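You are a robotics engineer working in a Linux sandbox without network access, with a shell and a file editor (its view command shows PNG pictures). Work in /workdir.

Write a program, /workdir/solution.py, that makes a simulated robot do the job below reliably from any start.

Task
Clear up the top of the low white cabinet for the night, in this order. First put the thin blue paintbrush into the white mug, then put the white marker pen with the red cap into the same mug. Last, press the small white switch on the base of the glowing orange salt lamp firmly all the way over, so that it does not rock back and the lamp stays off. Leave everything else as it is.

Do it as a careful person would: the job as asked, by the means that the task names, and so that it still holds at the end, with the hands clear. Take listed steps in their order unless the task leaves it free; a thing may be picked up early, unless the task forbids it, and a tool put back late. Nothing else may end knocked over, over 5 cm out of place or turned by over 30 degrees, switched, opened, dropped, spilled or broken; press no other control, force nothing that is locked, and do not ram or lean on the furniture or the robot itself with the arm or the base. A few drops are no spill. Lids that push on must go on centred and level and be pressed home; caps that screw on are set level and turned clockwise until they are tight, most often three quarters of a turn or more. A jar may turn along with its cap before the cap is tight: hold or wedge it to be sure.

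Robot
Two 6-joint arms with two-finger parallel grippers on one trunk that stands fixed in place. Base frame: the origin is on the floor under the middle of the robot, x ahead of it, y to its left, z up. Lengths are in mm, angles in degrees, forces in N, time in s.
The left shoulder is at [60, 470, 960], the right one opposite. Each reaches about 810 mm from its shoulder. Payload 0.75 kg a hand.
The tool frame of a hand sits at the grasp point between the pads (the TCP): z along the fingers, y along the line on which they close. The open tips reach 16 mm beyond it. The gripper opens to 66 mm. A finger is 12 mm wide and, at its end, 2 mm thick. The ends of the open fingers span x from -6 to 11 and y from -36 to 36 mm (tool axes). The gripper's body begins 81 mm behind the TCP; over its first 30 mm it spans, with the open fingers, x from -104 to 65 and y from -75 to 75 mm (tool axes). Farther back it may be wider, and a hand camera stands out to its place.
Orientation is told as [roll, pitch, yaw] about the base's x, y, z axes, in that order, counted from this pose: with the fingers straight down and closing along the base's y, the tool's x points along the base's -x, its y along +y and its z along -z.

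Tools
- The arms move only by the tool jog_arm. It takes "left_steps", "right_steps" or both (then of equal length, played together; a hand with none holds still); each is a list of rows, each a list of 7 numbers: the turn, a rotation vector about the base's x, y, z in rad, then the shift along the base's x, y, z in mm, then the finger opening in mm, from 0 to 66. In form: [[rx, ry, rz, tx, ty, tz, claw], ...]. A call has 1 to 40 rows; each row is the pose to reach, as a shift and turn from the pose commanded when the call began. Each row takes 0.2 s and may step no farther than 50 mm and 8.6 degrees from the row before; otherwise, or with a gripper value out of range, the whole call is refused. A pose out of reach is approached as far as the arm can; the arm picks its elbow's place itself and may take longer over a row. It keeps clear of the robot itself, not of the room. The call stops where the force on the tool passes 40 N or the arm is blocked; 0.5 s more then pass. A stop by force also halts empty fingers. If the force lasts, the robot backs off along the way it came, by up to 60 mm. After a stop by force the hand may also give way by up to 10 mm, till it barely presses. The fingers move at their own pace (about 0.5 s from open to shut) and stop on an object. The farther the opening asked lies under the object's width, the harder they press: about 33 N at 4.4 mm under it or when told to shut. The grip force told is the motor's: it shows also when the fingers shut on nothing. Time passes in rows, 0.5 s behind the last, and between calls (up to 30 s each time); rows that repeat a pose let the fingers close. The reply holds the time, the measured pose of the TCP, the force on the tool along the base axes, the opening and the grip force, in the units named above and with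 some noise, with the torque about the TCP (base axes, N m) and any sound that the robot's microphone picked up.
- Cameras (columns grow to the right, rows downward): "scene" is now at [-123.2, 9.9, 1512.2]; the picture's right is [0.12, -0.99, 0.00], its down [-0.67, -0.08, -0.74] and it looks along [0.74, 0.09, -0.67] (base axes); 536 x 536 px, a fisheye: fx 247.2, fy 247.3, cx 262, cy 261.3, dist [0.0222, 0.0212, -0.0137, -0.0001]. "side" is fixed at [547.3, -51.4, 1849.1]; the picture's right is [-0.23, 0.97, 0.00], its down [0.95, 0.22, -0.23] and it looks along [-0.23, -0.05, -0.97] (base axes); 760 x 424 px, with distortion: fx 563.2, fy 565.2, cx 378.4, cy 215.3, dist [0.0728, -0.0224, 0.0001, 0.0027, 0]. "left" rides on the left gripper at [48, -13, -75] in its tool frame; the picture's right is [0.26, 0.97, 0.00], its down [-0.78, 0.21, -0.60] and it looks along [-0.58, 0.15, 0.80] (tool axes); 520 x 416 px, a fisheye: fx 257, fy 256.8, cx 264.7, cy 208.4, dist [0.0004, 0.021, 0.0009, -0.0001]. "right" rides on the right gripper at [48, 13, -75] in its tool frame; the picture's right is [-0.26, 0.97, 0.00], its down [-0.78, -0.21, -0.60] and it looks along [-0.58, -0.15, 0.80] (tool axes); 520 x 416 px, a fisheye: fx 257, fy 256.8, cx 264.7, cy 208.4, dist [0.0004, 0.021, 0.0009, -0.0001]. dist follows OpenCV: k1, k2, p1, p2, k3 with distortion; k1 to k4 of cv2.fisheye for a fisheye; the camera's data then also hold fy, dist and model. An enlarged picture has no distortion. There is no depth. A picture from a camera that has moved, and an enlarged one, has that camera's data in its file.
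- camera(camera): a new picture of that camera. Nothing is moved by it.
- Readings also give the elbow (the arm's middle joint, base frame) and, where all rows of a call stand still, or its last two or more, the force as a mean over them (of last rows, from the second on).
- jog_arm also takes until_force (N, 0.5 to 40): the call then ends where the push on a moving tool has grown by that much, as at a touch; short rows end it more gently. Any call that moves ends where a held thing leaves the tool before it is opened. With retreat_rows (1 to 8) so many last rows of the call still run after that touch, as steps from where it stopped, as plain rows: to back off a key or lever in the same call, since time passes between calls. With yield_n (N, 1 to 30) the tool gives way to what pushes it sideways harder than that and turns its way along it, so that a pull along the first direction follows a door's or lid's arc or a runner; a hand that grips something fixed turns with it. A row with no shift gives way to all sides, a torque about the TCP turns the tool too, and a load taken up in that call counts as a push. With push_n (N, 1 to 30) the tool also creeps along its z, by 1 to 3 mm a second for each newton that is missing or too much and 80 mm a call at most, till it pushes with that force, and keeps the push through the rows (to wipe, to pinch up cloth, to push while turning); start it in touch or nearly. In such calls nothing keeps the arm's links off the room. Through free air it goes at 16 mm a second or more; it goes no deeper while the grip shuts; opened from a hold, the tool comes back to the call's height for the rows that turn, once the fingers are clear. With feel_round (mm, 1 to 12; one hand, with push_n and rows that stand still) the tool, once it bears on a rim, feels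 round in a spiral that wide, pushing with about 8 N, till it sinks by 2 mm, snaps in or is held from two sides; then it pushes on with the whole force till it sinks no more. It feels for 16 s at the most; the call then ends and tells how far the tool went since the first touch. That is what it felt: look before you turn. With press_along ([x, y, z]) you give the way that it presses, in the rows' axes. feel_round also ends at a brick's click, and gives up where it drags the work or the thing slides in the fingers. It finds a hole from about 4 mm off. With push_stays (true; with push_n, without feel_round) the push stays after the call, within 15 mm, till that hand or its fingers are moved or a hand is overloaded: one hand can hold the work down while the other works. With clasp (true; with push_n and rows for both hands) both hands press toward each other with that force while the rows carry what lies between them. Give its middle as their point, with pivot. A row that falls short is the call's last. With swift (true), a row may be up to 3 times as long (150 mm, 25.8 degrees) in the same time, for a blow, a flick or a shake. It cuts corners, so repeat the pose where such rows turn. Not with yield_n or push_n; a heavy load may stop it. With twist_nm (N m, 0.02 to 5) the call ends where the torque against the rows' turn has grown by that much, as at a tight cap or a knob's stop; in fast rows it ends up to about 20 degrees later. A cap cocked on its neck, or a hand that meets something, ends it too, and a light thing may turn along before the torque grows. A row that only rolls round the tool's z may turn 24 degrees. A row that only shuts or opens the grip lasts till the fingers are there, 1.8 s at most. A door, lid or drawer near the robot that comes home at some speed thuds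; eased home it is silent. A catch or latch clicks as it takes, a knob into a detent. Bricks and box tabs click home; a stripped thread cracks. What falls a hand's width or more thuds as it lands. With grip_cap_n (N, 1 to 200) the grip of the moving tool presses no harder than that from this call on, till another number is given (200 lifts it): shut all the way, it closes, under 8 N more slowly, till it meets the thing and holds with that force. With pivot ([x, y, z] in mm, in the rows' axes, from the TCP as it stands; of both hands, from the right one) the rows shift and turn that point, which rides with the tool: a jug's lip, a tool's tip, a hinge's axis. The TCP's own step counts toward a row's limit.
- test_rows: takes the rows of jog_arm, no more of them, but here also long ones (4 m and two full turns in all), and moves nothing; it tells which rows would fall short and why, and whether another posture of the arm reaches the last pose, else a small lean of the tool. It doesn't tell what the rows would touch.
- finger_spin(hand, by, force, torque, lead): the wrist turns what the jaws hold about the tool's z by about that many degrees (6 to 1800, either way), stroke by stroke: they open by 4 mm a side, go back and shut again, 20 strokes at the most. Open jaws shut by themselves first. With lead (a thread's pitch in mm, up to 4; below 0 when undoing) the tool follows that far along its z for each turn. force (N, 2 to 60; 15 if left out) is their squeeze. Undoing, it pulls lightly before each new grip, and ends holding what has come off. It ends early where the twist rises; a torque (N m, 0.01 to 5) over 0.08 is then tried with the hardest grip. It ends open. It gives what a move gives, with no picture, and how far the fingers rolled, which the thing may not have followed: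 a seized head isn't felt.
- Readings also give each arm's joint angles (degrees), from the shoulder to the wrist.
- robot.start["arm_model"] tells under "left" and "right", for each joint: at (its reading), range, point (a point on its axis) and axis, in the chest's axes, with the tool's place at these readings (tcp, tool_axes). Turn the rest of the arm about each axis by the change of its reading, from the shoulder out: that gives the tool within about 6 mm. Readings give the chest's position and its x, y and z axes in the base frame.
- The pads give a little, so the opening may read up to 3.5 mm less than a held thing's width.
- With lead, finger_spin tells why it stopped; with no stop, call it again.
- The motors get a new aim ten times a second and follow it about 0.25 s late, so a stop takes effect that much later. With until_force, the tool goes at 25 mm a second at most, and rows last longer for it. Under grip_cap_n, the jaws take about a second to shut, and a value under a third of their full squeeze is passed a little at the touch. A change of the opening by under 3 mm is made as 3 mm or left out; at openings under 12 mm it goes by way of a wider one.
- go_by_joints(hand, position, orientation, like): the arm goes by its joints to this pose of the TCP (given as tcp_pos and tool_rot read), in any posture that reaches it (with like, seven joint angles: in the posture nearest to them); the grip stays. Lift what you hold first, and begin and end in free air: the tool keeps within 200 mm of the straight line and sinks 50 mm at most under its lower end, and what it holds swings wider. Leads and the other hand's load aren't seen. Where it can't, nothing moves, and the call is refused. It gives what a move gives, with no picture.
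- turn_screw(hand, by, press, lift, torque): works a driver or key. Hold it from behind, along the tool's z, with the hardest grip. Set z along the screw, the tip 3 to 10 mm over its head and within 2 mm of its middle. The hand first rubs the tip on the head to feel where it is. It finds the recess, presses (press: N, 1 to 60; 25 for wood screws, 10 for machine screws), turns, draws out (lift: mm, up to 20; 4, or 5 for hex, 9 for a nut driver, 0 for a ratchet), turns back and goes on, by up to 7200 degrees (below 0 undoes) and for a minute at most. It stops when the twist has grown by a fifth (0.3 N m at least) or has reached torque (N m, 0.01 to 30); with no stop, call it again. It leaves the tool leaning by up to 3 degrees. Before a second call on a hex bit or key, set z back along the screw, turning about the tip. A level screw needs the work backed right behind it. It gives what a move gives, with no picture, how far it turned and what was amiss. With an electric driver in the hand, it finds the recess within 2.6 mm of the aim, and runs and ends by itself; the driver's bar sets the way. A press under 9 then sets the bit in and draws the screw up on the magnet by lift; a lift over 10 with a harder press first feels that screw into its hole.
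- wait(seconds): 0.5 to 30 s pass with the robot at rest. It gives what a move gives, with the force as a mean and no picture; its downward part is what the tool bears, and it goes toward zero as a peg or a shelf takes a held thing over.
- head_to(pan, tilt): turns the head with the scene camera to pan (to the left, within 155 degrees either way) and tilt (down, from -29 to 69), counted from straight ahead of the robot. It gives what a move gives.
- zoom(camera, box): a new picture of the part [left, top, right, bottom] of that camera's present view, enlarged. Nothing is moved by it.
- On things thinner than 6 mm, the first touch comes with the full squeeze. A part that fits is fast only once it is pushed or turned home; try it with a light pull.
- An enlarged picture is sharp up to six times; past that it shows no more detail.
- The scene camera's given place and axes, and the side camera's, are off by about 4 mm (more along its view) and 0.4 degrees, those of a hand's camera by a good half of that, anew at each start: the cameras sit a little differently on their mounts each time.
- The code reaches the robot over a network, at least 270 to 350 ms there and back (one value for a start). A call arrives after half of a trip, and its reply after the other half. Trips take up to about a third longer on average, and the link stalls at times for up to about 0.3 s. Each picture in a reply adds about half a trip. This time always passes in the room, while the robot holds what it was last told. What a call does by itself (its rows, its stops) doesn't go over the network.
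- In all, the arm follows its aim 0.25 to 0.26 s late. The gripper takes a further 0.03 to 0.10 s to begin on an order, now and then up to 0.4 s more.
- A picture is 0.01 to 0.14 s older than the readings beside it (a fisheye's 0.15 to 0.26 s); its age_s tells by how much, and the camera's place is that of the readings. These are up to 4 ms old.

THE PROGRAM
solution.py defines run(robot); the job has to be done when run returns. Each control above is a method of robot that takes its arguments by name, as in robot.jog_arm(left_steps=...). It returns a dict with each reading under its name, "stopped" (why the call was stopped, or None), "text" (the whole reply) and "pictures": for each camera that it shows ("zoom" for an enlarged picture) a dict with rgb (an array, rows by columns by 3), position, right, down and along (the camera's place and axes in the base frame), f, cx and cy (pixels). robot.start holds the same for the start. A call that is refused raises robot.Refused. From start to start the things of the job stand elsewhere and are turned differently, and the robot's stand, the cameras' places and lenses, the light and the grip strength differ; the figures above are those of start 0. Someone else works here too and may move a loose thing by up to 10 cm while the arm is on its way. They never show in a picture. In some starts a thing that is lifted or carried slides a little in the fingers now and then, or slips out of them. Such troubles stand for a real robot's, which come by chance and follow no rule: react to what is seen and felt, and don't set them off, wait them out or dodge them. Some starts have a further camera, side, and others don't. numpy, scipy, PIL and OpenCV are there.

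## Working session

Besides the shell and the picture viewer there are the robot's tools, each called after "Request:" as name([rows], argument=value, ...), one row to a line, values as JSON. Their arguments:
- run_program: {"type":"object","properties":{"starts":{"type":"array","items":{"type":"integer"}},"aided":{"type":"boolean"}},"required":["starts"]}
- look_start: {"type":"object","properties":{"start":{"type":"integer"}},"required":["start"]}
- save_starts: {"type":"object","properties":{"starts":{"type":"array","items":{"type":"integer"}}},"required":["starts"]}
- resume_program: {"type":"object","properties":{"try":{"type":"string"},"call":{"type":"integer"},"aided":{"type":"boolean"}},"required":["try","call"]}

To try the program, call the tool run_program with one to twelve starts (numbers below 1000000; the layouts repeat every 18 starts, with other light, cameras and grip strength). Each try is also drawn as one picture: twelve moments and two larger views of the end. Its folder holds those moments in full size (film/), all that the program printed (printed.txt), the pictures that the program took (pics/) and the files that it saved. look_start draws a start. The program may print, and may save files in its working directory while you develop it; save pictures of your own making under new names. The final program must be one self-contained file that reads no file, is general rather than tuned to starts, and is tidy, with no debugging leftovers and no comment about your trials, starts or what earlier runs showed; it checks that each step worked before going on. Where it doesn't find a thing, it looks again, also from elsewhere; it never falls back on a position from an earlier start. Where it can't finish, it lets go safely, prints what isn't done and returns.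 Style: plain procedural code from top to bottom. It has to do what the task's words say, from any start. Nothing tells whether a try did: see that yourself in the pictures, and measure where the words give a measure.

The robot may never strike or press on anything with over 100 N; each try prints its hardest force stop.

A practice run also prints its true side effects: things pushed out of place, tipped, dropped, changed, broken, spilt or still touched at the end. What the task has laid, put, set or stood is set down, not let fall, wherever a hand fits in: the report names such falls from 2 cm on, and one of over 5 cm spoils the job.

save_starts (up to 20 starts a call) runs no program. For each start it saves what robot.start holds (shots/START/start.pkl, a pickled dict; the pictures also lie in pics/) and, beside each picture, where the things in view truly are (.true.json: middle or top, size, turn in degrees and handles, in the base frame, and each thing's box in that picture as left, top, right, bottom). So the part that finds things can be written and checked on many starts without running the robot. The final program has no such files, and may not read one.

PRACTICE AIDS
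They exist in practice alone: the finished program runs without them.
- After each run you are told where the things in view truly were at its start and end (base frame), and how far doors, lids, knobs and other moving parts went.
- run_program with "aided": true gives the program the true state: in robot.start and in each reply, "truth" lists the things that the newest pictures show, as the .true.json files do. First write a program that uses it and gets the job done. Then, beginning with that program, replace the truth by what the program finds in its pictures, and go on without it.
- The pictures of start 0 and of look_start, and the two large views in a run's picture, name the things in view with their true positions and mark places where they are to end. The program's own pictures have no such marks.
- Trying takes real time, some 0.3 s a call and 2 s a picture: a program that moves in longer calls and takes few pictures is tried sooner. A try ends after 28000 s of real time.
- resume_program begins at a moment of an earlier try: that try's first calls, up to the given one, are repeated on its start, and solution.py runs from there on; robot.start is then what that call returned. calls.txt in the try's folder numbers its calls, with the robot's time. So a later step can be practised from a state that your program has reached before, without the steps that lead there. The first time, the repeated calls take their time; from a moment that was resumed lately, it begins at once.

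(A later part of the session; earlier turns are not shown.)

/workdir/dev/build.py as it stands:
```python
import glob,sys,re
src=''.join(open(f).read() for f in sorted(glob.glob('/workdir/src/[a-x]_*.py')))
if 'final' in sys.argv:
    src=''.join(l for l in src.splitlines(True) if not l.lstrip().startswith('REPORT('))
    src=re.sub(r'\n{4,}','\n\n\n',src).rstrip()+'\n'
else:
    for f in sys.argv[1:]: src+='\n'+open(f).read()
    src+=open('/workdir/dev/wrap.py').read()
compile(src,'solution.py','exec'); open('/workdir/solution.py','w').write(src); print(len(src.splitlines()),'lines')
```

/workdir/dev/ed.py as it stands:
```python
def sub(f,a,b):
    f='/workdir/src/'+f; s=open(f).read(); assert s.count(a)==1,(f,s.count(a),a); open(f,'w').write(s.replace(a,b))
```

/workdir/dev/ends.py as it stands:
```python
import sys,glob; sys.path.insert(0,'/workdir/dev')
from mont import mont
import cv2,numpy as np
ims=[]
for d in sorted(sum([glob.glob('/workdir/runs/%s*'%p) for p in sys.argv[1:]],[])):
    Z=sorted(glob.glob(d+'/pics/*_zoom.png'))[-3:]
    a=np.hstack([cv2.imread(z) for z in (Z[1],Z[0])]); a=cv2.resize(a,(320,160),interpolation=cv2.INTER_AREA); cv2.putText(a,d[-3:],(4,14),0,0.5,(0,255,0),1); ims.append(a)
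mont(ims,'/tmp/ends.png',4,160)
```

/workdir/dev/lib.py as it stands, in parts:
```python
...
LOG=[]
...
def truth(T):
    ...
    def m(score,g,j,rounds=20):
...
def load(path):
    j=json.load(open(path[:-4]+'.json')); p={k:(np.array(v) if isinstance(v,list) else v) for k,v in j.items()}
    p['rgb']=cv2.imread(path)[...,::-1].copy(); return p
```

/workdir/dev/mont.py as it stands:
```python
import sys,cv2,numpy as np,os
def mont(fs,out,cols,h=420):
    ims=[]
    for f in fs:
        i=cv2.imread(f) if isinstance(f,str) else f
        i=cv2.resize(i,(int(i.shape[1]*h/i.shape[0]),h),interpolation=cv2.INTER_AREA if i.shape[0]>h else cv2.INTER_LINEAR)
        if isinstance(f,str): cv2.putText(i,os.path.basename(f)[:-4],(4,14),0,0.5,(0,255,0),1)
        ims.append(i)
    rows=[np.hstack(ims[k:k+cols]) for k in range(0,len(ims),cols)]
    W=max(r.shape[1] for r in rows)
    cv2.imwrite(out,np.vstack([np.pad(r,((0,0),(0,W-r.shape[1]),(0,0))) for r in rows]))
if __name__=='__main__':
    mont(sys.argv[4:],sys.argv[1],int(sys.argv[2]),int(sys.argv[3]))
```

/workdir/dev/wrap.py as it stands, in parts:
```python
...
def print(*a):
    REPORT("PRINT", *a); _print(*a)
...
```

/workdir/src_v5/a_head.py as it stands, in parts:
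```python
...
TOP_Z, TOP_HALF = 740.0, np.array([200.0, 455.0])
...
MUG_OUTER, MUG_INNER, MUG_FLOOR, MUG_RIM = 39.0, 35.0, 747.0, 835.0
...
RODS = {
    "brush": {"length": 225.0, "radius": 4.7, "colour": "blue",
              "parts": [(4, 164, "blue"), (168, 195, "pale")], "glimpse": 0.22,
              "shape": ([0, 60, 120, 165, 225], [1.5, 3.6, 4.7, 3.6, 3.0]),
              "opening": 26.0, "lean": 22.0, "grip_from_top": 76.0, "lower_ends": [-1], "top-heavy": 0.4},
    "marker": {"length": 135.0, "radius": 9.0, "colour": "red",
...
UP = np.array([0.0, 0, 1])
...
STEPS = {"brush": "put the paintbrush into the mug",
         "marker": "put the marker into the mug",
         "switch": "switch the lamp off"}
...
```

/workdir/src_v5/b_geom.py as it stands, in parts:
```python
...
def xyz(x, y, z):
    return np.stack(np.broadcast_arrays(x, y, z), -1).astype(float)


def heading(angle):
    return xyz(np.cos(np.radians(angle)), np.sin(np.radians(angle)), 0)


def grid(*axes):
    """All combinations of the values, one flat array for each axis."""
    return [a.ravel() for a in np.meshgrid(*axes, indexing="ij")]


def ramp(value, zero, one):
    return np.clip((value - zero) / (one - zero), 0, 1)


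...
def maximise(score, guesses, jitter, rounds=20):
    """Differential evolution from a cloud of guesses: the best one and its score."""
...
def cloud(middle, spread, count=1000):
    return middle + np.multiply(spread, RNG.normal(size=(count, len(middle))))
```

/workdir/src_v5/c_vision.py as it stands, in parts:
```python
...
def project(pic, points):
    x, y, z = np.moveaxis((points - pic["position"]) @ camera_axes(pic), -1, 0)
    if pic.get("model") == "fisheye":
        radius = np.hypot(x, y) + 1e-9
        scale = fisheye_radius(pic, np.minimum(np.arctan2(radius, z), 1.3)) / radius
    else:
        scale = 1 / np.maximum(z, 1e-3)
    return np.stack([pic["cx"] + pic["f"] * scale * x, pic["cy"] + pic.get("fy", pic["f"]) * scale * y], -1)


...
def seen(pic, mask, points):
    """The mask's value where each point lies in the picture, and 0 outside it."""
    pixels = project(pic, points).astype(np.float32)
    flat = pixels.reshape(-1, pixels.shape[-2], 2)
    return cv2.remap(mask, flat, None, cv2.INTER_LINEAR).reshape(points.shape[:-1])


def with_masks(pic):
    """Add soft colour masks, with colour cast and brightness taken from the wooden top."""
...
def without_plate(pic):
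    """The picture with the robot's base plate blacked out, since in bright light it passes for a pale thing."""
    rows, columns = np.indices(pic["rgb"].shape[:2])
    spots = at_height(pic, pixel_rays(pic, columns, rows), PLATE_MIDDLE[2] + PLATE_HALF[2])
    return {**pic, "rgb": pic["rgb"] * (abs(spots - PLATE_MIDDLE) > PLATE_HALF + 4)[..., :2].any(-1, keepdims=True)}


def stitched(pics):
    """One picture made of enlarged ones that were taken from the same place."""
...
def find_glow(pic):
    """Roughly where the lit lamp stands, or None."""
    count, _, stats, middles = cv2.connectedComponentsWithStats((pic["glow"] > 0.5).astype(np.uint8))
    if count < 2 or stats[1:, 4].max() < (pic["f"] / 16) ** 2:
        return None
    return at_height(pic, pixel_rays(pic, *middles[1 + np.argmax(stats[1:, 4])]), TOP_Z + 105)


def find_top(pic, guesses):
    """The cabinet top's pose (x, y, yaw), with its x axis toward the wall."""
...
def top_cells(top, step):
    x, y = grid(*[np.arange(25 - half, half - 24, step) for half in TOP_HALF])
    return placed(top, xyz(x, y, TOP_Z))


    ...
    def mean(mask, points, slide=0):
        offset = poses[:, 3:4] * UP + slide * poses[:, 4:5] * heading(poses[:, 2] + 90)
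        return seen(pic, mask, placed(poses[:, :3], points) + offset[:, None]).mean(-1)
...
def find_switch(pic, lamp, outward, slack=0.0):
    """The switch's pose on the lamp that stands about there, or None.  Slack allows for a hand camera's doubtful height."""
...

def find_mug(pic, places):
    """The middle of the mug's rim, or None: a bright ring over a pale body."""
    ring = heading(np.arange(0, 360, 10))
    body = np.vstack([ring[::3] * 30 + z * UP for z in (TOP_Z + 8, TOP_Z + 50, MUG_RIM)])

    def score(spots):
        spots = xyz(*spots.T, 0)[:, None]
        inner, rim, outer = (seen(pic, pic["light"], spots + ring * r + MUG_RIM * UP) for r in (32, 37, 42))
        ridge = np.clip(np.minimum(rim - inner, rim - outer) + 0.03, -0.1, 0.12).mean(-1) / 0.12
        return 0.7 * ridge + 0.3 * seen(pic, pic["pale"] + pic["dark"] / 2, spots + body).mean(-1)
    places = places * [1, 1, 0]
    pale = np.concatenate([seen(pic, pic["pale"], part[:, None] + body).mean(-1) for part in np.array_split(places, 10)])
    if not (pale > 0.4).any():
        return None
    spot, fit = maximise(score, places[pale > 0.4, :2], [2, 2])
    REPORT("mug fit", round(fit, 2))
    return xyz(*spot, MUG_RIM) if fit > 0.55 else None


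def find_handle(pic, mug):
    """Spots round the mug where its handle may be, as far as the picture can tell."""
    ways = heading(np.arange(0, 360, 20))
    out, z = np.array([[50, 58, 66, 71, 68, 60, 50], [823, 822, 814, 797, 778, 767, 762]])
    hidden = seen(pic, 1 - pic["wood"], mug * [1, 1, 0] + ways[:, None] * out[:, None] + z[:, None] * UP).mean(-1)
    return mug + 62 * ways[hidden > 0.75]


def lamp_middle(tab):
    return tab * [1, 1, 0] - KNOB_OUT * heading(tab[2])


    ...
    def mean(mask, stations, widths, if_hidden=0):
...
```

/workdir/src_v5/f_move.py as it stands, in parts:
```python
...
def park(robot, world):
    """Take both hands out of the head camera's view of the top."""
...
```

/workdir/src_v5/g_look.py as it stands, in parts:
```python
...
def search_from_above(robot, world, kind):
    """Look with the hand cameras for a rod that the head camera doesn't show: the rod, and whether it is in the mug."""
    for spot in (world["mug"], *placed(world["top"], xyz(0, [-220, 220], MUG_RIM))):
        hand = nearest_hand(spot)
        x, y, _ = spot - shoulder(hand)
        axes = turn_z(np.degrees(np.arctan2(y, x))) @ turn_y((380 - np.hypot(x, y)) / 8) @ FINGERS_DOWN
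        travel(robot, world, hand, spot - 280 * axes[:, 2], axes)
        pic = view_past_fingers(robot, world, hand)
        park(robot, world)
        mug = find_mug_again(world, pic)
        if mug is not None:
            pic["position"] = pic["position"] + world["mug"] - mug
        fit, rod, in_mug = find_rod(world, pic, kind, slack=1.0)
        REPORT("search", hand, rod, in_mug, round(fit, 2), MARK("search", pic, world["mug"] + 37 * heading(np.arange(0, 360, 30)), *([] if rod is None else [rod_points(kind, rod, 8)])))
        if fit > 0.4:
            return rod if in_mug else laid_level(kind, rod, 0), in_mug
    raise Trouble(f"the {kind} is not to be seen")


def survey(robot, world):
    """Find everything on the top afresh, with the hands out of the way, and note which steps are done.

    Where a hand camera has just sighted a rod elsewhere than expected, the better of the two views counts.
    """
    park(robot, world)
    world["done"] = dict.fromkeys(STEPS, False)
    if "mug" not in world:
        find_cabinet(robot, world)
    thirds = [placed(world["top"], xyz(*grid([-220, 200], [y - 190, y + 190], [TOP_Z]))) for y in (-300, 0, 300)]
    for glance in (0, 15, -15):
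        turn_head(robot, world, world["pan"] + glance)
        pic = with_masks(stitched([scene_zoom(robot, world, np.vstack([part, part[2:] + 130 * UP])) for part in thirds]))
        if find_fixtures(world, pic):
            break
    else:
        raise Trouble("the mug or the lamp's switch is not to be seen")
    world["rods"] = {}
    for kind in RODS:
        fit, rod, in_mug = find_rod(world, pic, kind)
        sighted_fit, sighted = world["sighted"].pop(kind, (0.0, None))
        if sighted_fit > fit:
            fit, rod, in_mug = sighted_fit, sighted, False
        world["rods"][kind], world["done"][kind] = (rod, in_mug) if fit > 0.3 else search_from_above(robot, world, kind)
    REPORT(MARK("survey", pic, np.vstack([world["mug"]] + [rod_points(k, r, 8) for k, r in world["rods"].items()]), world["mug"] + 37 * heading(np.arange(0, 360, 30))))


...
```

```bash
cd /workdir; cat > dev/t43.py <<'EOF'
exec(open('/workdir/dev/lib.py').read())
np.set_printoptions(precision=2)
d=glob.glob('/workdir/runs/'+sys.argv[1]+'*')[0]; n=int(d.split('start')[1]); T=truth(pickle.load(open('/workdir/data/survey%d.pkl'%(n%18),'rb'))[0])
F=sorted(glob.glob(d+'/pics/*.png')); k=0; ims=[]
for i,f in enumerate(F):
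    if not(f.endswith('scene.png') and len(F)>i+3 and all(g.endswith('zoom.png') for g in F[i+1:i+4])): continue
    pic=with_masks(stitched([without_plate(load(g)) for g in F[i+1:i+4]])); LOG.clear()
    top=find_top(pic,cloud(T['top'],[10,10,1.5],400)); glow=find_glow(pic)
    sw=find_switch(pic,glow if glow is not None else lamp_middle(T['tab']),top[2]+180); mug=find_mug(pic,top_cells(top,3))
    print(f[-13:],top,glow,mug,[l[-1] for l in LOG]); k+=1
    if k in(4,5,6): ims.append(F[i+1])
    if k==7: break
mont(ims,'/tmp/m2.png',3,380)
EOF
python3 dev/t43.py 041_start238
```

```text
007_scene.png [599.48 -19.56   0.32] [608.49  11.21 845.  ] [ 430.78 -330.84  835.  ] [np.float64(0.95), np.float32(0.95)]
057_scene.png [599.52 -19.92   0.27] [608.86  11.46 845.  ] [ 430.34 -331.05  835.  ] [np.float64(0.95), np.float32(0.95)]
069_scene.png [599.6  -20.57   0.27] [608.85  11.46 845.  ] [ 430.19 -331.24  835.  ] [np.float64(0.95), np.float32(0.94)]
113_scene.png [599.32 -20.56   0.29] [608.62  11.26 845.  ] [ 430.49 -331.01  835.  ] [np.float64(0.95), np.float32(0.95)]
178_scene.png [599.42 -20.59   0.28] [608.61  11.14 845.  ] [ 430.31 -331.3   835.  ] [np.float64(0.95), np.float32(0.78)]
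241_scene.png [599.35 -20.82   0.28] [608.89  11.46 845.  ] None [np.float64(0.95), np.float32(0.52)]
246_scene.png [601.39   2.83   0.11] [611.83  12.28 845.  ] None [np.float64(0.93), np.float32(0.47)]
```

View /tmp/m2.png

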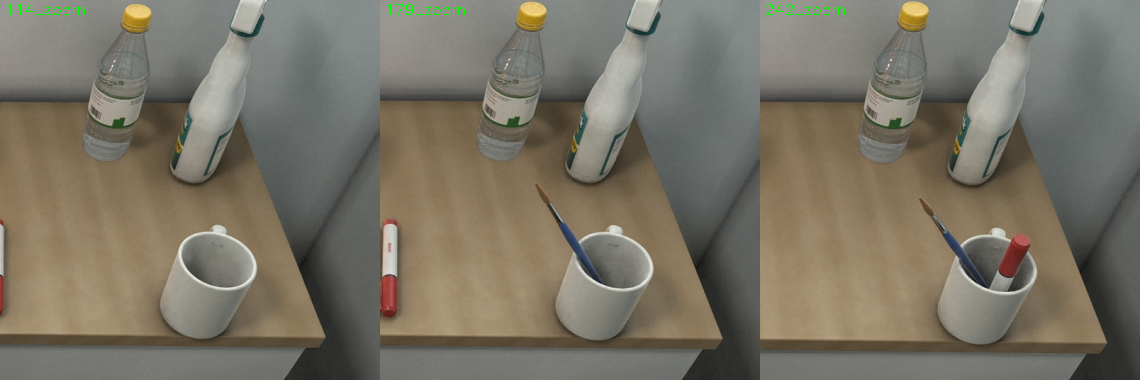

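```bash
cd /workdir && cat > dev/t44.py <<'EOF'
"""cache the last survey of runs (cropped masks), for mug-fit tests"""
import os; os.environ['OMP_NUM_THREADS']='1'; os.environ['OPENBLAS_NUM_THREADS']='1'
exec(open('/workdir/dev/lib.py').read())
cv2.setNumThreads(1); os.makedirs('/workdir/data/last',exist_ok=True)
part=int(sys.argv[1]); dirs=sorted(sum([glob.glob('/workdir/runs/%s*'%p) for p in sys.argv[2:]],[]))
for d in dirs[part::2]:
    n=int(d.split('start')[1]); T=truth(pickle.load(open('/workdir/data/survey%d.pkl'%(n%18),'rb'))[0])
    Z=sorted(glob.glob(d+'/pics/*_zoom.png'))[-3:]
    raw=stitched([without_plate(load(g)) for g in Z]); top=find_top(with_masks(raw),cloud(T['top'],[10,10,1.5],400))
    pickle.dump((raw,top,T['mug']),open('/workdir/data/last/%s.pkl'%d[14:],'wb'))
EOF
(python3 dev/t44.py 0 032 035 037 038 039 040 041 & python3 dev/t44.py 1 032 035 037 038 039 040 041; wait)
cat > dev/t45.py <<'EOF'
exec(open('/workdir/dev/lib.py').read())
np.set_printoptions(precision=2)
ring = heading(np.arange(0, 360, 10)); body = np.vstack([ring[::3] * 30 + z * UP for z in (TOP_Z + 8, TOP_Z + 50, MUG_RIM)])
def parts(pic,spots):
    spots = xyz(*spots.T, 0)[:, None]
    inner, rim, outer = (seen(pic, pic["light"], spots + ring * r + MUG_RIM * UP) for r in (32, 37, 42))
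    return np.clip(np.minimum(rim - inner, rim - outer) + 0.03, -0.1, 0.12).mean(-1) / 0.12, seen(pic, pic["pale"] + pic["dark"] / 2, spots + body).mean(-1), seen(pic, pic["pale"], spots + body).mean(-1)
rows=[]
for f in sorted(glob.glob('/workdir/data/last/*.pkl')):
    raw,top,mug=pickle.load(open(f,'rb')); pic=with_masks(raw)
    s,v=maximise(lambda s:np.array([.7,.3,0])@parts(pic,s),np.stack(grid(np.arange(-30,30,2.),np.arange(-30,30,2.)),1)+mug[:2],[1,1])
    cells=top_cells(top,3); LOG.clear(); m=find_mug(pic,cells); got=LOG[0][1] if LOG else 0
    LOG.clear(); find_mug(pic,cells[np.linalg.norm(cells[:,:2]-s,axis=1)>45]); false=LOG[0][1] if LOG else 0
    rows.append((f[19:-4],np.array([got,v,*np.ravel(parts(pic,s[None])),false,np.nan if m is None else np.linalg.norm(m[:2]-s)])))
print('found, best, ridge, body, pale, false, err'); A=np.array([r[1] for r in rows]); print(np.nanpercentile(A,[0,5,50,95,100],axis=0))
for r in sorted(rows,key=lambda r:r[1][0])[:7]: print(*r)
EOF
python3 dev/t45.py
```

```text
found, best, ridge, body, pale, false, err
[[0.52 0.52 0.36 0.82 0.8  0.44 0.  ]
 [0.74 0.74 0.68 0.84 0.82 0.45 0.01]
 [0.85 0.85 0.84 0.9  0.89 0.48 0.04]
 [0.94 0.94 0.93 0.98 0.96 0.48 0.15]
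 [1.   1.   1.   1.   1.   0.51 1.36]]
041_start238 [0.52 0.52 0.36 0.91 0.9  0.45  nan]
032_start148 [0.73 0.73 0.66 0.92 0.89 0.48 0.04]
037_start172 [0.73 0.73 0.66 0.9  0.88 0.48 0.05]
039_start207 [0.73 0.73 0.64 0.94 0.94 0.48 0.01]
035_start165 [0.74 0.74 0.68 0.87 0.86 0.48 0.06]
035_start166 [0.74 0.74 0.7  0.85 0.84 0.48 0.03]
035_start157 [0.75 0.76 0.68 0.93 0.92 0.48 0.03]
```

```bash
cd /workdir && cat > dev/t46.py <<'EOF'
import os; os.environ['OMP_NUM_THREADS']='1'; os.environ['OPENBLAS_NUM_THREADS']='1'
exec(open('/workdir/dev/lib.py').read())
np.set_printoptions(precision=2)
ring = heading(np.arange(0, 360, 10)); body = np.vstack([ring[::3] * 30 + z * UP for z in (TOP_Z + 8, TOP_Z + 50, MUG_RIM)])
V={'old':lambda r:np.clip(r+0.03,-0.1,0.12)/0.12,'ramp.09':lambda r:ramp(r,0,0.09),'ramp.06':lambda r:ramp(r,0.01,0.06),'neg':lambda r:np.clip(r/0.08,-0.25,1)}
def raw_ridge(pic,spots):
    spots = xyz(*spots.T, 0)[:, None]
    inner, rim, outer = (seen(pic, pic["light"], spots + ring * r + MUG_RIM * UP) for r in (32, 37, 42))
    return np.minimum(rim - inner, rim - outer), seen(pic, pic["both"], spots + body).mean(-1)
R={k:[] for k in V}
for f in sorted(glob.glob('/workdir/data/last/*.pkl')):
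    raw,top,mug=pickle.load(open(f,'rb')); pic=with_masks(raw); pic['both']=pic['pale']+pic['dark']/2
    places=top_cells(top,3)*[1,1,0]
    pale = np.concatenate([seen(pic, pic["pale"], part[:, None] + body).mean(-1) for part in np.array_split(places, 10)]); places=places[pale>0.4,:2]
    for k,g in V.items():
        def score(s):
            r,b=raw_ridge(pic,s); return .7*g(r).mean(-1)+.3*b
        s,v=maximise(score,places,[2,2])
        if k=='old':
            s0=s
            if '238' in f: print(raw_ridge(pic,s[None])[0][0])
        far=lambda p:np.linalg.norm(p-s0,axis=1)>20
        R[k].append((v,maximise(lambda p:score(p)*far(p),places,[2,2],8)[1],np.linalg.norm(s-s0)))
for k,a in R.items():
    a=np.array(a); print(k,'true',np.sort(a[:,0])[:4],np.median(a[:,0]).round(2),'false',np.percentile(a[:,1],[50,95,100]),'shift',np.percentile(a[:,2],[50,100]))
EOF
python3 dev/t46.py
```

```text
[-0.   -0.01  0.    0.01  0.01  0.01 -0.01  0.01  0.01  0.01 -0.    0.    0.    0.    0.01  0.   -0.02  0.    0.   -0.01  0.   -0.    0.   -0.   -0.   -0.01  0.01 -0.   -0.01  0.01  0.01 -0.   -0.
 -0.01 -0.   -0.  ]
old true [0.48 0.73 0.73 0.73] 0.85 false [0.47 0.48 0.52] shift [0. 0.]
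ramp.09 true [0.72 0.8  0.8  0.81] 0.88 false [0.48 0.51 0.72] shift [  0.18 836.41]
ramp.06 true [0.72 0.81 0.81 0.82] 0.89 false [0.48 0.52 0.72] shift [  0.29 836.44]
neg true [0.66 0.77 0.77 0.78] 0.87 false [0.4  0.44 0.66] shift [  0.13 836.37]
```

```bash
cd /workdir && python3 - <<'EOF'
import sys; sys.path.insert(0,'/workdir/dev')
from ed import sub
sub('c_vision.py','''ridge = np.clip(np.minimum(rim - inner, rim - outer) + 0.03, -0.1, 0.12).mean(-1) / 0.12''','''ridge = np.clip(np.minimum(rim - inner, rim - outer) / 0.08, -0.25, 1).mean(-1)''')
sub('c_vision.py','''a bright ring over a pale body."""''','''a bright ring, which the rods may partly hide, over a pale body."""''')
sub('g_look.py','''    park(robot, world)
    world["done"] = dict.fromkeys(STEPS, False)
''','''    park(robot, world)
''')
sub('g_look.py','''    world["rods"] = {}
''','''    world["rods"] = {}
    world["done"].update(dict.fromkeys(RODS, False))
''')
EOF
cat > dev/t47.py <<'EOF'
"""mug fits in the close views and hand-camera searches: old against new"""
import os; os.environ['OMP_NUM_THREADS']='1'; os.environ['OPENBLAS_NUM_THREADS']='1'
exec(open('/workdir/dev/lib.py').read())
np.set_printoptions(precision=2)
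s=open('/workdir/src_v5/c_vision.py').read(); s=s[s.index('def find_mug('):s.index('def find_handle')].replace('def find_mug(','def old_mug('); exec(s)
R={'zoom':[],'hand':[]}
for d in sorted(glob.glob('/workdir/runs/04[01]*')+glob.glob('/workdir/runs/03[79]*')):
    n=int(d.split('start')[1]); T=truth(pickle.load(open('/workdir/data/survey%d.pkl'%(n%18),'rb'))[0])
    cells=top_cells(T['top'],3); cells=cells[np.linalg.norm((cells-T['mug'])[:,:2],axis=1)<130]
    F=sorted(glob.glob(d+'/pics/*.png'))
    for i,f in enumerate(F):
        if '/000_' in f or 'scene' in f or any('scene' in g for g in F[max(i-3,0):i]): continue
        p=load(f)
        if 'zoom' not in f and (p['position'][2]<1050 or 'left' in f): continue
        pic=with_masks(without_plate(p) if 'zoom' in f else p); LOG.clear(); a,b=old_mug(pic,cells),find_mug(pic,cells)
        if len(LOG)==2: R['zoom' if 'zoom' in f else 'hand'].append((LOG[0][1],LOG[1][1],np.nan if a is None or b is None else np.linalg.norm(a-b)))
for k,a in R.items():
    a=np.array(a); print(k,len(a),'old',np.sort(a[:,0])[:6],np.median(a[:,0]),'new',np.sort(a[:,1])[:6],np.median(a[:,1]),'shift',np.nanpercentile(a[:,2],[50,95,100]))
EOF
python3 dev/t47.py & python3 dev/t43.py 041_start238 | tail -3; wait
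```

```text
178_scene.png [599.42 -20.59   0.28] [608.61  11.14 845.  ] [ 430.17 -331.46  835.  ] [np.float64(0.95), np.float32(0.83)]
241_scene.png [599.35 -20.82   0.28] [608.89  11.46 845.  ] [ 429.32 -331.04  835.  ] [np.float64(0.95), np.float32(0.66)]
246_scene.png [601.39   2.83   0.11] [611.83  12.28 845.  ] [ 431.09 -329.08  835.  ] [np.float64(0.93), np.float32(0.64)]
zoom 257 old [0.42 0.46 0.47 0.47 0.48 0.48] 0.9100000262260437 new [0.39 0.5  0.52 0.53 0.56 0.56] 0.9200000166893005 shift [0.12 1.57 3.  ]
hand 22 old [0.46 0.53 0.54 0.57 0.58 0.72] 0.8299999833106995 new [0.29 0.46 0.47 0.5  0.52 0.73] 0.8550000190734863 shift [0.19 1.13 2.15]
```

```bash
cd /workdir && python3 - <<'EOF'
s=open('dev/t47.py').read()
s=s.replace("        if len(LOG)==2:","        if len(LOG)==2 and min(LOG[0][1],LOG[1][1])<0.68 and 'zoom' in f: print(f[18:],'after sink' if 'scene' in F[i+1] else 'LINE-UP',LOG[0][1],LOG[1][1])\n        if len(LOG)==2:")
open('dev/t47.py','w').write(s)
EOF
python3 dev/t47.py | awk '/LINE-UP/{print} /after sink/{n++} END{print n, "after sink"}'
```

```text
start238/pics/204_zoom.png LINE-UP 0.64 0.71
start238/pics/206_zoom.png LINE-UP 0.65 0.74
41 after sink
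```

```bash
cd /workdir && python3 dev/build.py final && python3 dev/lint.py | head -2; cp solution.py final_v6.py; rm -rf src_v6; cp -r src src_v6; diff final_v5.py final_v6.py
```

```text
1285 lines
undefined set()
'left' 'ij' 'down' 'along' 'dist' 'pale match' 'xyz' 'stopped' 'force' 'zoom' 'pan' 
286c286
<     """The middle of the mug's rim, or None: a bright ring over a pale body."""
---
>     """The middle of the mug's rim, or None: a bright ring, which the rods may partly hide, over a pale body."""
293c293
<         ridge = np.clip(np.minimum(rim - inner, rim - outer) + 0.03, -0.1, 0.12).mean(-1) / 0.12
---
>         ridge = np.clip(np.minimum(rim - inner, rim - outer) / 0.08, -0.25, 1).mean(-1)
1041d1040
<     world["done"] = dict.fromkeys(STEPS, False)
1052a1052
>     world["done"].update(dict.fromkeys(RODS, False))
```

Request:
run_program(starts=[238,222,223,224,226,227,228,229,230,231,232,233])

```text
start 238: the program ran to its end; ended at 293 s after 192 calls; force stops 0; side effects: none; picture: runs/042_start238/film.png
truly, at the start (base frame, mm): art brush middle [484.0, 288.0, 745.0], turned 14.0 degrees; mug middle [434.0, -326.0, 787.0], turned -20.0 degrees; marker pen middle [475.0, -98.0, 749.0], turned 176.0 degrees; lamp switch middle [520.0, 25.0, 764.0], slid to 5.0 (shut -5.0, open 5.0); lid middle [690.0, -260.0, 950.0], turned 90.0 degrees; salt lamp middle [589.0, 20.0, 840.0], turned 90.0 degrees
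truly, at the end (base frame, mm): art brush middle [447.0, -334.0, 840.0], turned -31.0 degrees; mug middle [434.0, -326.0, 787.0], turned -20.0 degrees; marker pen middle [417.0, -332.0, 814.0], turned 92.0 degrees; lamp switch middle [520.0, 15.0, 764.0], slid to -5.0 (shut -5.0, open 5.0)
truly, parts that move: lamp switch slides from -5 (shut) to 5 (open) mm: 5 at the start, -5 to 5 on the way, -5 at the end; left cabinet door turns from 0 (shut) to 105 (open) degrees: 0 at the start, 0 to 0 on the way, 0 at the end; spray bottle trigger turns from 0 (shut) to 20 (open) degrees: -0 at the start, -0 to -0 on the way, -0 at the end; right cabinet door turns from 0 (shut) to 105 (open) degrees: 0 at the start, 0 to 0 on the way, 0 at the end
Done: put the paintbrush into the mug.
Done: put the marker into the mug.
Done: switch the lamp off.

start 222: the program ran to its end; ended at 301 s after 187 calls; force stops 0; side effects: none; picture: runs/042_start222/film.png
truly, at the start (base frame, mm): art brush middle [396.0, 272.0, 745.0], turned 71.0 degrees; mug middle [341.0, -430.0, 787.0], turned -159.0 degrees; marker pen middle [396.0, -188.0, 749.0], turned -145.0 degrees; lamp switch middle [420.0, -25.0, 764.0], slid to 5.0 (shut -5.0, open 5.0); lid middle [590.0, -310.0, 950.0], turned 90.0 degrees; salt lamp middle [489.0, -30.0, 840.0], turned 90.0 degrees; spray bottle trigger middle [602.0, -448.0, 965.0], turned to -0.0 degrees (shut 0.0, open 20.0); water bottle middle [590.0, -310.0, 846.0], turned 90.0 degrees; spray bottle middle [570.0, -430.0, 875.0], turned 150.0 degrees
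truly, at the end (base frame, mm): art brush middle [390.0, -411.0, 841.0], turned 40.0 degrees; mug middle [341.0, -431.0, 787.0], turned -159.0 degrees; marker pen middle [366.0, -408.0, 814.0], turned 48.0 degrees; lamp switch middle [420.0, -36.0, 764.0], slid to -5.0 (shut -5.0, open 5.0); spray bottle trigger middle [602.0, -448.0, 965.0], turned to -0.0 degrees (shut 0.0, open 20.0); lid middle [590.0, -310.0, 950.0], turned 90.0 degrees; spray bottle middle [570.0, -430.0, 875.0], turned 150.0 degrees
truly, parts that move: lamp switch slides from -5 (shut) to 5 (open) mm: 5 at the start, -5 to 5 on the way, -5 at the end; spray bottle trigger turns from 0 (shut) to 20 (open) degrees: -0 at the start, -0 to -0 on the way, -0 at the end; left cabinet door turns from 0 (shut) to 105 (open) degrees: 0 at the start, 0 to 0 on the way, 0 at the end; right cabinet door turns from 0 (shut) to 105 (open) degrees: 0 at the start, 0 to 0 on the way, 0 at the end
Done: put the paintbrush into the mug.
Done: put the marker into the mug.
Done: switch the lamp off.

start 223: the program ran to its end; ended at 325 s after 199 calls; force stops 0; side effects: none; picture: runs/042_start223/film.png
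truly, at the start (base frame, mm): art brush middle [417.0, 309.0, 745.0], turned -119.0 degrees; mug middle [434.0, -384.0, 787.0], turned -70.0 degrees; marker pen middle [428.0, -182.0, 749.0], turned -47.0 degrees; lamp switch middle [470.0, 25.0, 764.0], slid to 5.0 (shut -5.0, open 5.0); salt lamp middle [539.0, 20.0, 840.0], turned 90.0 degrees; lid middle [640.0, -260.0, 950.0], turned 90.0 degrees; water bottle middle [640.0, -260.0, 846.0], turned 90.0 degrees; salt lamp cord middle [643.0, 209.0, 755.0]; spray bottle middle [620.0, -380.0, 875.0], turned 150.0 degrees
truly, at the end (base frame, mm): art brush middle [459.0, -377.0, 839.0], turned -16.0 degrees; mug middle [434.0, -384.0, 787.0], turned -68.0 degrees; marker pen middle [421.0, -391.0, 814.0], turned 46.0 degrees; lamp switch middle [470.0, 15.0, 764.0], slid to -5.0 (shut -5.0, open 5.0)
truly, parts that move: lamp switch slides from -5 (shut) to 5 (open) mm: 5 at the start, -5 to 5 on the way, -5 at the end; left cabinet door turns from 0 (shut) to 105 (open) degrees: 0 at the start, 0 to 0 on the way, 0 at the end; right cabinet door turns from 0 (shut) to 105 (open) degrees: 0 at the start, 0 to 0 on the way, 0 at the end
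Trying again: the brush lies otherwise than it seemed.
Done: put the paintbrush into the mug.
Done: put the marker into the mug.
Done: switch the lamp off.

start 224: the program ran to its end; ended at 320 s after 203 calls; force stops 1, the hardest at 40 N; side effects: none; picture: runs/042_start224/film.png
truly, at the start (base frame, mm): art brush middle [545.0, 277.0, 745.0], turned -48.0 degrees; mug middle [609.0, -141.0, 787.0], turned 142.0 degrees; marker pen middle [476.0, -165.0, 749.0], turned 75.0 degrees; lamp switch middle [570.0, 25.0, 764.0], slid to 5.0 (shut -5.0, open 5.0); salt lamp middle [639.0, 20.0, 840.0], turned 90.0 degrees; lid middle [740.0, -260.0, 950.0], turned 90.0 degrees
truly, at the end (base frame, mm): art brush middle [651.0, -170.0, 840.0], turned -22.0 degrees; mug middle [609.0, -141.0, 787.0], turned 142.0 degrees; marker pen middle [644.0, -152.0, 814.0], turned 142.0 degrees; lamp switch middle [570.0, 14.0, 764.0], slid to -5.0 (shut -5.0, open 5.0)
truly, parts that move: lamp switch slides from -5 (shut) to 5 (open) mm: 5 at the start, -5 to 5 on the way, -5 at the end; left cabinet door turns from 0 (shut) to 105 (open) degrees: 0 at the start, 0 to 0 on the way, 0 at the end; right cabinet door turns from 0 (shut) to 105 (open) degrees: 0 at the start, 0 to 0 on the way, 0 at the end
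Done: put the paintbrush into the mug.
Done: put the marker into the mug.
Done: switch the lamp off.

start 226: the program ran to its end; ended at 66 s after 50 calls; force stops 0; side effects: none; picture: runs/042_start226/film.png
truly, at the start (base frame, mm): art brush middle [372.0, 278.0, 745.0], turned 145.0 degrees; mug middle [450.0, -219.0, 787.0], turned 37.0 degrees; marker pen middle [340.0, -141.0, 749.0], turned 91.0 degrees; lamp switch middle [420.0, -25.0, 764.0], slid to 5.0 (shut -5.0, open 5.0); lid middle [590.0, -310.0, 950.0], turned 90.0 degrees; salt lamp middle [489.0, -30.0, 840.0], turned 90.0 degrees; water bottle middle [590.0, -310.0, 846.0], turned 90.0 degrees; spray bottle trigger middle [602.0, -448.0, 965.0], turned to -0.0 degrees (shut 0.0, open 20.0); spray bottle middle [570.0, -430.0, 875.0], turned 150.0 degrees
truly, at the end (base frame, mm): art brush middle [372.0, 278.0, 745.0], turned 145.0 degrees; mug middle [450.0, -219.0, 787.0], turned 37.0 degrees; marker pen middle [340.0, -141.0, 749.0], turned 91.0 degrees; lamp switch middle [420.0, -25.0, 764.0], slid to 5.0 (shut -5.0, open 5.0); spray bottle trigger middle [602.0, -448.0, 965.0], turned to -0.0 degrees (shut 0.0, open 20.0); lid middle [590.0, -310.0, 950.0], turned 90.0 degrees; spray bottle middle [570.0, -430.0, 875.0], turned 150.0 degrees
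truly, parts that move: lamp switch slides from -5 (shut) to 5 (open) mm: 5 at the start, 5 to 5 on the way, 5 at the end; spray bottle trigger turns from 0 (shut) to 20 (open) degrees: -0 at the start, -0 to -0 on the way, -0 at the end
Trying again: the cabinet with the lit lamp is not to be seen.
Trying again: the cabinet with the lit lamp is not to be seen.
Trying again: the cabinet with the lit lamp is not to be seen.
Trying again: the cabinet with the lit lamp is not to be seen.
Trying again: the cabinet with the lit lamp is not to be seen.
Trying again: the cabinet with the lit lamp is not to be seen.
Trying again: the cabinet with the lit lamp is not to be seen.
Giving up: the cabinet with the lit lamp is not to be seen.
Not done: put the paintbrush into the mug.
Not done: put the marker into the mug.
Not done: switch the lamp off.

start 227: the program ran to its end; ended at 350 s after 215 calls; force stops 0; side effects: none; picture: runs/042_start227/film.png
truly, at the start (base frame, mm): art brush middle [517.0, 309.0, 745.0], turned 146.0 degrees; mug middle [513.0, -391.0, 787.0], turned 170.0 degrees; marker pen middle [484.0, -130.0, 749.0], turned -106.0 degrees; lamp switch middle [570.0, 25.0, 764.0], slid to 5.0 (shut -5.0, open 5.0); salt lamp middle [639.0, 20.0, 840.0], turned 90.0 degrees; lid middle [740.0, -260.0, 950.0], turned 90.0 degrees
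truly, at the end (base frame, mm): art brush middle [555.0, -371.0, 840.0], turned 53.0 degrees; mug middle [513.0, -391.0, 787.0], turned 171.0 degrees; marker pen middle [537.0, -379.0, 813.0], turned 53.0 degrees; lamp switch middle [570.0, 15.0, 764.0], slid to -5.0 (shut -5.0, open 5.0)
truly, parts that move: lamp switch slides from -5 (shut) to 5 (open) mm: 5 at the start, -5 to 5 on the way, -5 at the end; left cabinet door turns from 0 (shut) to 105 (open) degrees: 0 at the start, 0 to 0 on the way, 0 at the end; right cabinet door turns from 0 (shut) to 105 (open) degrees: 0 at the start, 0 to 0 on the way, 0 at the end
Trying again: the right arm's move ended early (stopped in row 1 (right hand): the held thing left the tool; the commanded pose is now the measured one).
Done: put the paintbrush into the mug.
Done: put the marker into the mug.
Done: switch the lamp off.

start 228: the program ran to its end; ended at 296 s after 189 calls; force stops 0; side effects: none; picture: runs/042_start228/film.png
truly, at the start (base frame, mm): art brush middle [383.0, 161.0, 745.0], turned 155.0 degrees; mug middle [384.0, -314.0, 787.0], turned -70.0 degrees; marker pen middle [404.0, -161.0, 749.0], turned -11.0 degrees; lamp switch middle [420.0, -25.0, 764.0], slid to 5.0 (shut -5.0, open 5.0); salt lamp middle [489.0, -30.0, 840.0], turned 90.0 degrees; lid middle [590.0, -310.0, 950.0], turned 90.0 degrees; salt lamp cord middle [593.0, 159.0, 755.0]; salt lamp plug middle [688.0, 210.0, 860.0], turned -90.0 degrees; spray bottle trigger middle [602.0, -448.0, 965.0], turned to -0.0 degrees (shut 0.0, open 20.0); water bottle middle [590.0, -310.0, 846.0], turned 90.0 degrees; spray bottle middle [570.0, -430.0, 875.0], turned 150.0 degrees
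truly, at the end (base frame, mm): art brush middle [377.0, -331.0, 842.0], turned -73.0 degrees; mug middle [384.0, -314.0, 787.0], turned -70.0 degrees; marker pen middle [379.0, -293.0, 815.0], turned -172.0 degrees; lamp switch middle [420.0, -41.0, 764.0], slid to -5.0 (shut -5.0, open 5.0); spray bottle trigger middle [602.0, -448.0, 965.0], turned to -0.0 degrees (shut 0.0, open 20.0); lid middle [590.0, -310.0, 950.0], turned 90.0 degrees; spray bottle middle [570.0, -430.0, 875.0], turned 150.0 degrees
truly, parts that move: lamp switch slides from -5 (shut) to 5 (open) mm: 5 at the start, -5 to 5 on the way, -5 at the end; spray bottle trigger turns from 0 (shut) to 20 (open) degrees: -0 at the start, -0 to -0 on the way, -0 at the end; left cabinet door turns from 0 (shut) to 105 (open) degrees: 0 at the start, 0 to 0 on the way, 0 at the end; right cabinet door turns from 0 (shut) to 105 (open) degrees: 0 at the start, 0 to 0 on the way, 0 at the end
Done: put the paintbrush into the mug.
Done: put the marker into the mug.
Done: switch the lamp off.

start 229: the program ran to its end; ended at 245 s after 149 calls; force stops 0; side effects: none; picture: runs/042_start229/film.png
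truly, at the start (base frame, mm): art brush middle [486.0, -13.0, 745.0], turned -133.0 degrees; mug middle [521.0, -590.0, 787.0], turned 1.0 degrees; marker pen middle [542.0, -466.0, 749.0], turned 50.0 degrees; lamp switch middle [520.0, -225.0, 764.0], slid to 5.0 (shut -5.0, open 5.0)
truly, at the end (base frame, mm): art brush middle [534.0, -578.0, 840.0], turned 37.0 degrees; mug middle [521.0, -590.0, 787.0], turned 1.0 degrees; marker pen middle [505.0, -578.0, 810.0], turned 26.0 degrees; lamp switch middle [520.0, -235.0, 764.0], slid to -5.0 (shut -5.0, open 5.0)
truly, parts that move: lamp switch slides from -5 (shut) to 5 (open) mm: 5 at the start, -5 to 5 on the way, -5 at the end; left cabinet door turns from 0 (shut) to 105 (open) degrees: 0 at the start, 0 to 0 on the way, 0 at the end; right cabinet door turns from 0 (shut) to 105 (open) degrees: 0 at the start, 0 to 0 on the way, 0 at the end
Trying again: the brush is no longer where it lay.
Done: put the paintbrush into the mug.
Done: put the marker into the mug.
Done: switch the lamp off.

start 230: the program ran to its end; ended at 282 s after 177 calls; force stops 0; side effects: none; picture: runs/042_start230/film.png
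truly, at the start (base frame, mm): art brush middle [430.0, 298.0, 745.0], turned 14.0 degrees; mug middle [464.0, -328.0, 787.0], turned 0.0 degrees; marker pen middle [453.0, -121.0, 749.0], turned -173.0 degrees; lamp switch middle [470.0, 25.0, 764.0], slid to 5.0 (shut -5.0, open 5.0); salt lamp middle [539.0, 20.0, 840.0], turned 90.0 degrees; lid middle [640.0, -260.0, 950.0], turned 90.0 degrees; salt lamp cord middle [643.0, 209.0, 755.0]; spray bottle trigger middle [652.0, -398.0, 965.0], turned to -0.0 degrees (shut 0.0, open 20.0); water bottle middle [640.0, -260.0, 846.0], turned 90.0 degrees
truly, at the end (base frame, mm): art brush middle [479.0, -324.0, 840.0], turned 14.0 degrees; mug middle [464.0, -328.0, 787.0], turned 0.0 degrees; marker pen middle [457.0, -319.0, 815.0], turned 92.0 degrees; lamp switch middle [470.0, 15.0, 764.0], slid to -5.0 (shut -5.0, open 5.0)
truly, parts that move: lamp switch slides from -5 (shut) to 5 (open) mm: 5 at the start, -5 to 5 on the way, -5 at the end; spray bottle trigger turns from 0 (shut) to 20 (open) degrees: -0 at the start, -0 to -0 on the way, -0 at the end; left cabinet door turns from 0 (shut) to 105 (open) degrees: 0 at the start, 0 to 0 on the way, 0 at the end; right cabinet door turns from 0 (shut) to 105 (open) degrees: 0 at the start, 0 to 0 on the way, 0 at the end
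Done: put the paintbrush into the mug.
Done: put the marker into the mug.
Done: switch the lamp off.

start 231: the program ran to its end; ended at 299 s after 188 calls; force stops 0; side effects: none; picture: runs/042_start231/film.png
truly, at the start (base frame, mm): art brush middle [450.0, 109.0, 745.0], turned -82.0 degrees; mug middle [574.0, -247.0, 787.0], turned 138.0 degrees; marker pen middle [408.0, -165.0, 749.0], turned 86.0 degrees; lamp switch middle [520.0, -25.0, 764.0], slid to 5.0 (shut -5.0, open 5.0); lid middle [690.0, -310.0, 950.0], turned 90.0 degrees; salt lamp middle [589.0, -30.0, 840.0], turned 90.0 degrees; water bottle middle [690.0, -310.0, 846.0], turned 90.0 degrees; spray bottle trigger middle [702.0, -448.0, 965.0], turned to -0.0 degrees (shut 0.0, open 20.0); spray bottle middle [670.0, -430.0, 875.0], turned 150.0 degrees; salt lamp cord middle [693.0, 159.0, 755.0]
truly, at the end (base frame, mm): art brush middle [612.0, -281.0, 840.0], turned -29.0 degrees; mug middle [574.0, -247.0, 787.0], turned 138.0 degrees; marker pen middle [576.0, -261.0, 808.0], turned 46.0 degrees; lamp switch middle [520.0, -39.0, 764.0], slid to -5.0 (shut -5.0, open 5.0)
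truly, parts that move: lamp switch slides from -5 (shut) to 5 (open) mm: 5 at the start, -5 to 5 on the way, -5 at the end; spray bottle trigger turns from 0 (shut) to 20 (open) degrees: -0 at the start, -0 to -0 on the way, -0 at the end; left cabinet door turns from 0 (shut) to 105 (open) degrees: 0 at the start, 0 to 0 on the way, 0 at the end; right cabinet door turns from 0 (shut) to 105 (open) degrees: 0 at the start, 0 to 0 on the way, 0 at the end
Done: put the paintbrush into the mug.
Done: put the marker into the mug.
Done: switch the lamp off.

start 232: the program ran to its end; ended at 301 s after 186 calls; force stops 0; side effects: none; picture: runs/042_start232/film.png
truly, at the start (base frame, mm): art brush middle [541.0, 268.0, 745.0], turned -82.0 degrees; mug middle [494.0, -386.0, 787.0], turned 85.0 degrees; marker pen middle [579.0, -163.0, 749.0], turned -179.0 degrees; lamp switch middle [570.0, -25.0, 764.0], slid to 5.0 (shut -5.0, open 5.0); lid middle [740.0, -310.0, 950.0], turned 90.0 degrees
truly, at the end (base frame, mm): art brush middle [525.0, -413.0, 839.0], turned -15.0 degrees; mug middle [494.0, -386.0, 787.0], turned 85.0 degrees; marker pen middle [505.0, -423.0, 813.0], turned 6.0 degrees; lamp switch middle [570.0, -36.0, 764.0], slid to -5.0 (shut -5.0, open 5.0)
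truly, parts that move: lamp switch slides from -5 (shut) to 5 (open) mm: 5 at the start, -5 to 5 on the way, -5 at the end; left cabinet door turns from 0 (shut) to 105 (open) degrees: 0 at the start, 0 to 0 on the way, 0 at the end; right cabinet door turns from 0 (shut) to 105 (open) degrees: 0 at the start, 0 to 0 on the way, 0 at the end
Trying again: the brush lies otherwise than it seemed.
Done: put the paintbrush into the mug.
Done: put the marker into the mug.
Done: switch the lamp off.

start 233: the program ran to its end; ended at 292 s after 187 calls; force stops 1, the hardest at 40 N; side effects: none; picture: runs/042_start233/film.png
truly, at the start (base frame, mm): art brush middle [420.0, 53.0, 745.0], turned 96.0 degrees; mug middle [457.0, -366.0, 787.0], turned 51.0 degrees; marker pen middle [521.0, -176.0, 749.0], turned -12.0 degrees; lamp switch middle [470.0, 25.0, 764.0], slid to 5.0 (shut -5.0, open 5.0); salt lamp middle [538.0, 20.0, 840.0], turned 90.0 degrees; lid middle [640.0, -260.0, 950.0], turned 90.0 degrees; spray bottle trigger middle [652.0, -398.0, 965.0], turned to -0.0 degrees (shut 0.0, open 20.0); spray bottle middle [620.0, -380.0, 875.0], turned 150.0 degrees; salt lamp cord middle [643.0, 209.0, 755.0]; water bottle middle [640.0, -260.0, 846.0], turned 90.0 degrees
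truly, at the end (base frame, mm): art brush middle [467.0, -354.0, 840.0], turned 60.0 degrees; mug middle [457.0, -366.0, 787.0], turned 51.0 degrees; marker pen middle [446.0, -361.0, 812.0], turned -125.0 degrees; lamp switch middle [470.0, 14.0, 764.0], slid to -5.0 (shut -5.0, open 5.0)
truly, parts that move: lamp switch slides from -5 (shut) to 5 (open) mm: 5 at the start, -5 to 5 on the way, -5 at the end; spray bottle trigger turns from 0 (shut) to 20 (open) degrees: -0 at the start, -0 to -0 on the way, -0 at the end; left cabinet door turns from 0 (shut) to 105 (open) degrees: 0 at the start, 0 to 0 on the way, 0 at the end; right cabinet door turns from 0 (shut) to 105 (open) degrees: 0 at the start, 0 to 0 on the way, 0 at the end
Done: put the paintbrush into the mug.
Done: put the marker into the mug.
Done: switch the lamp off.
```

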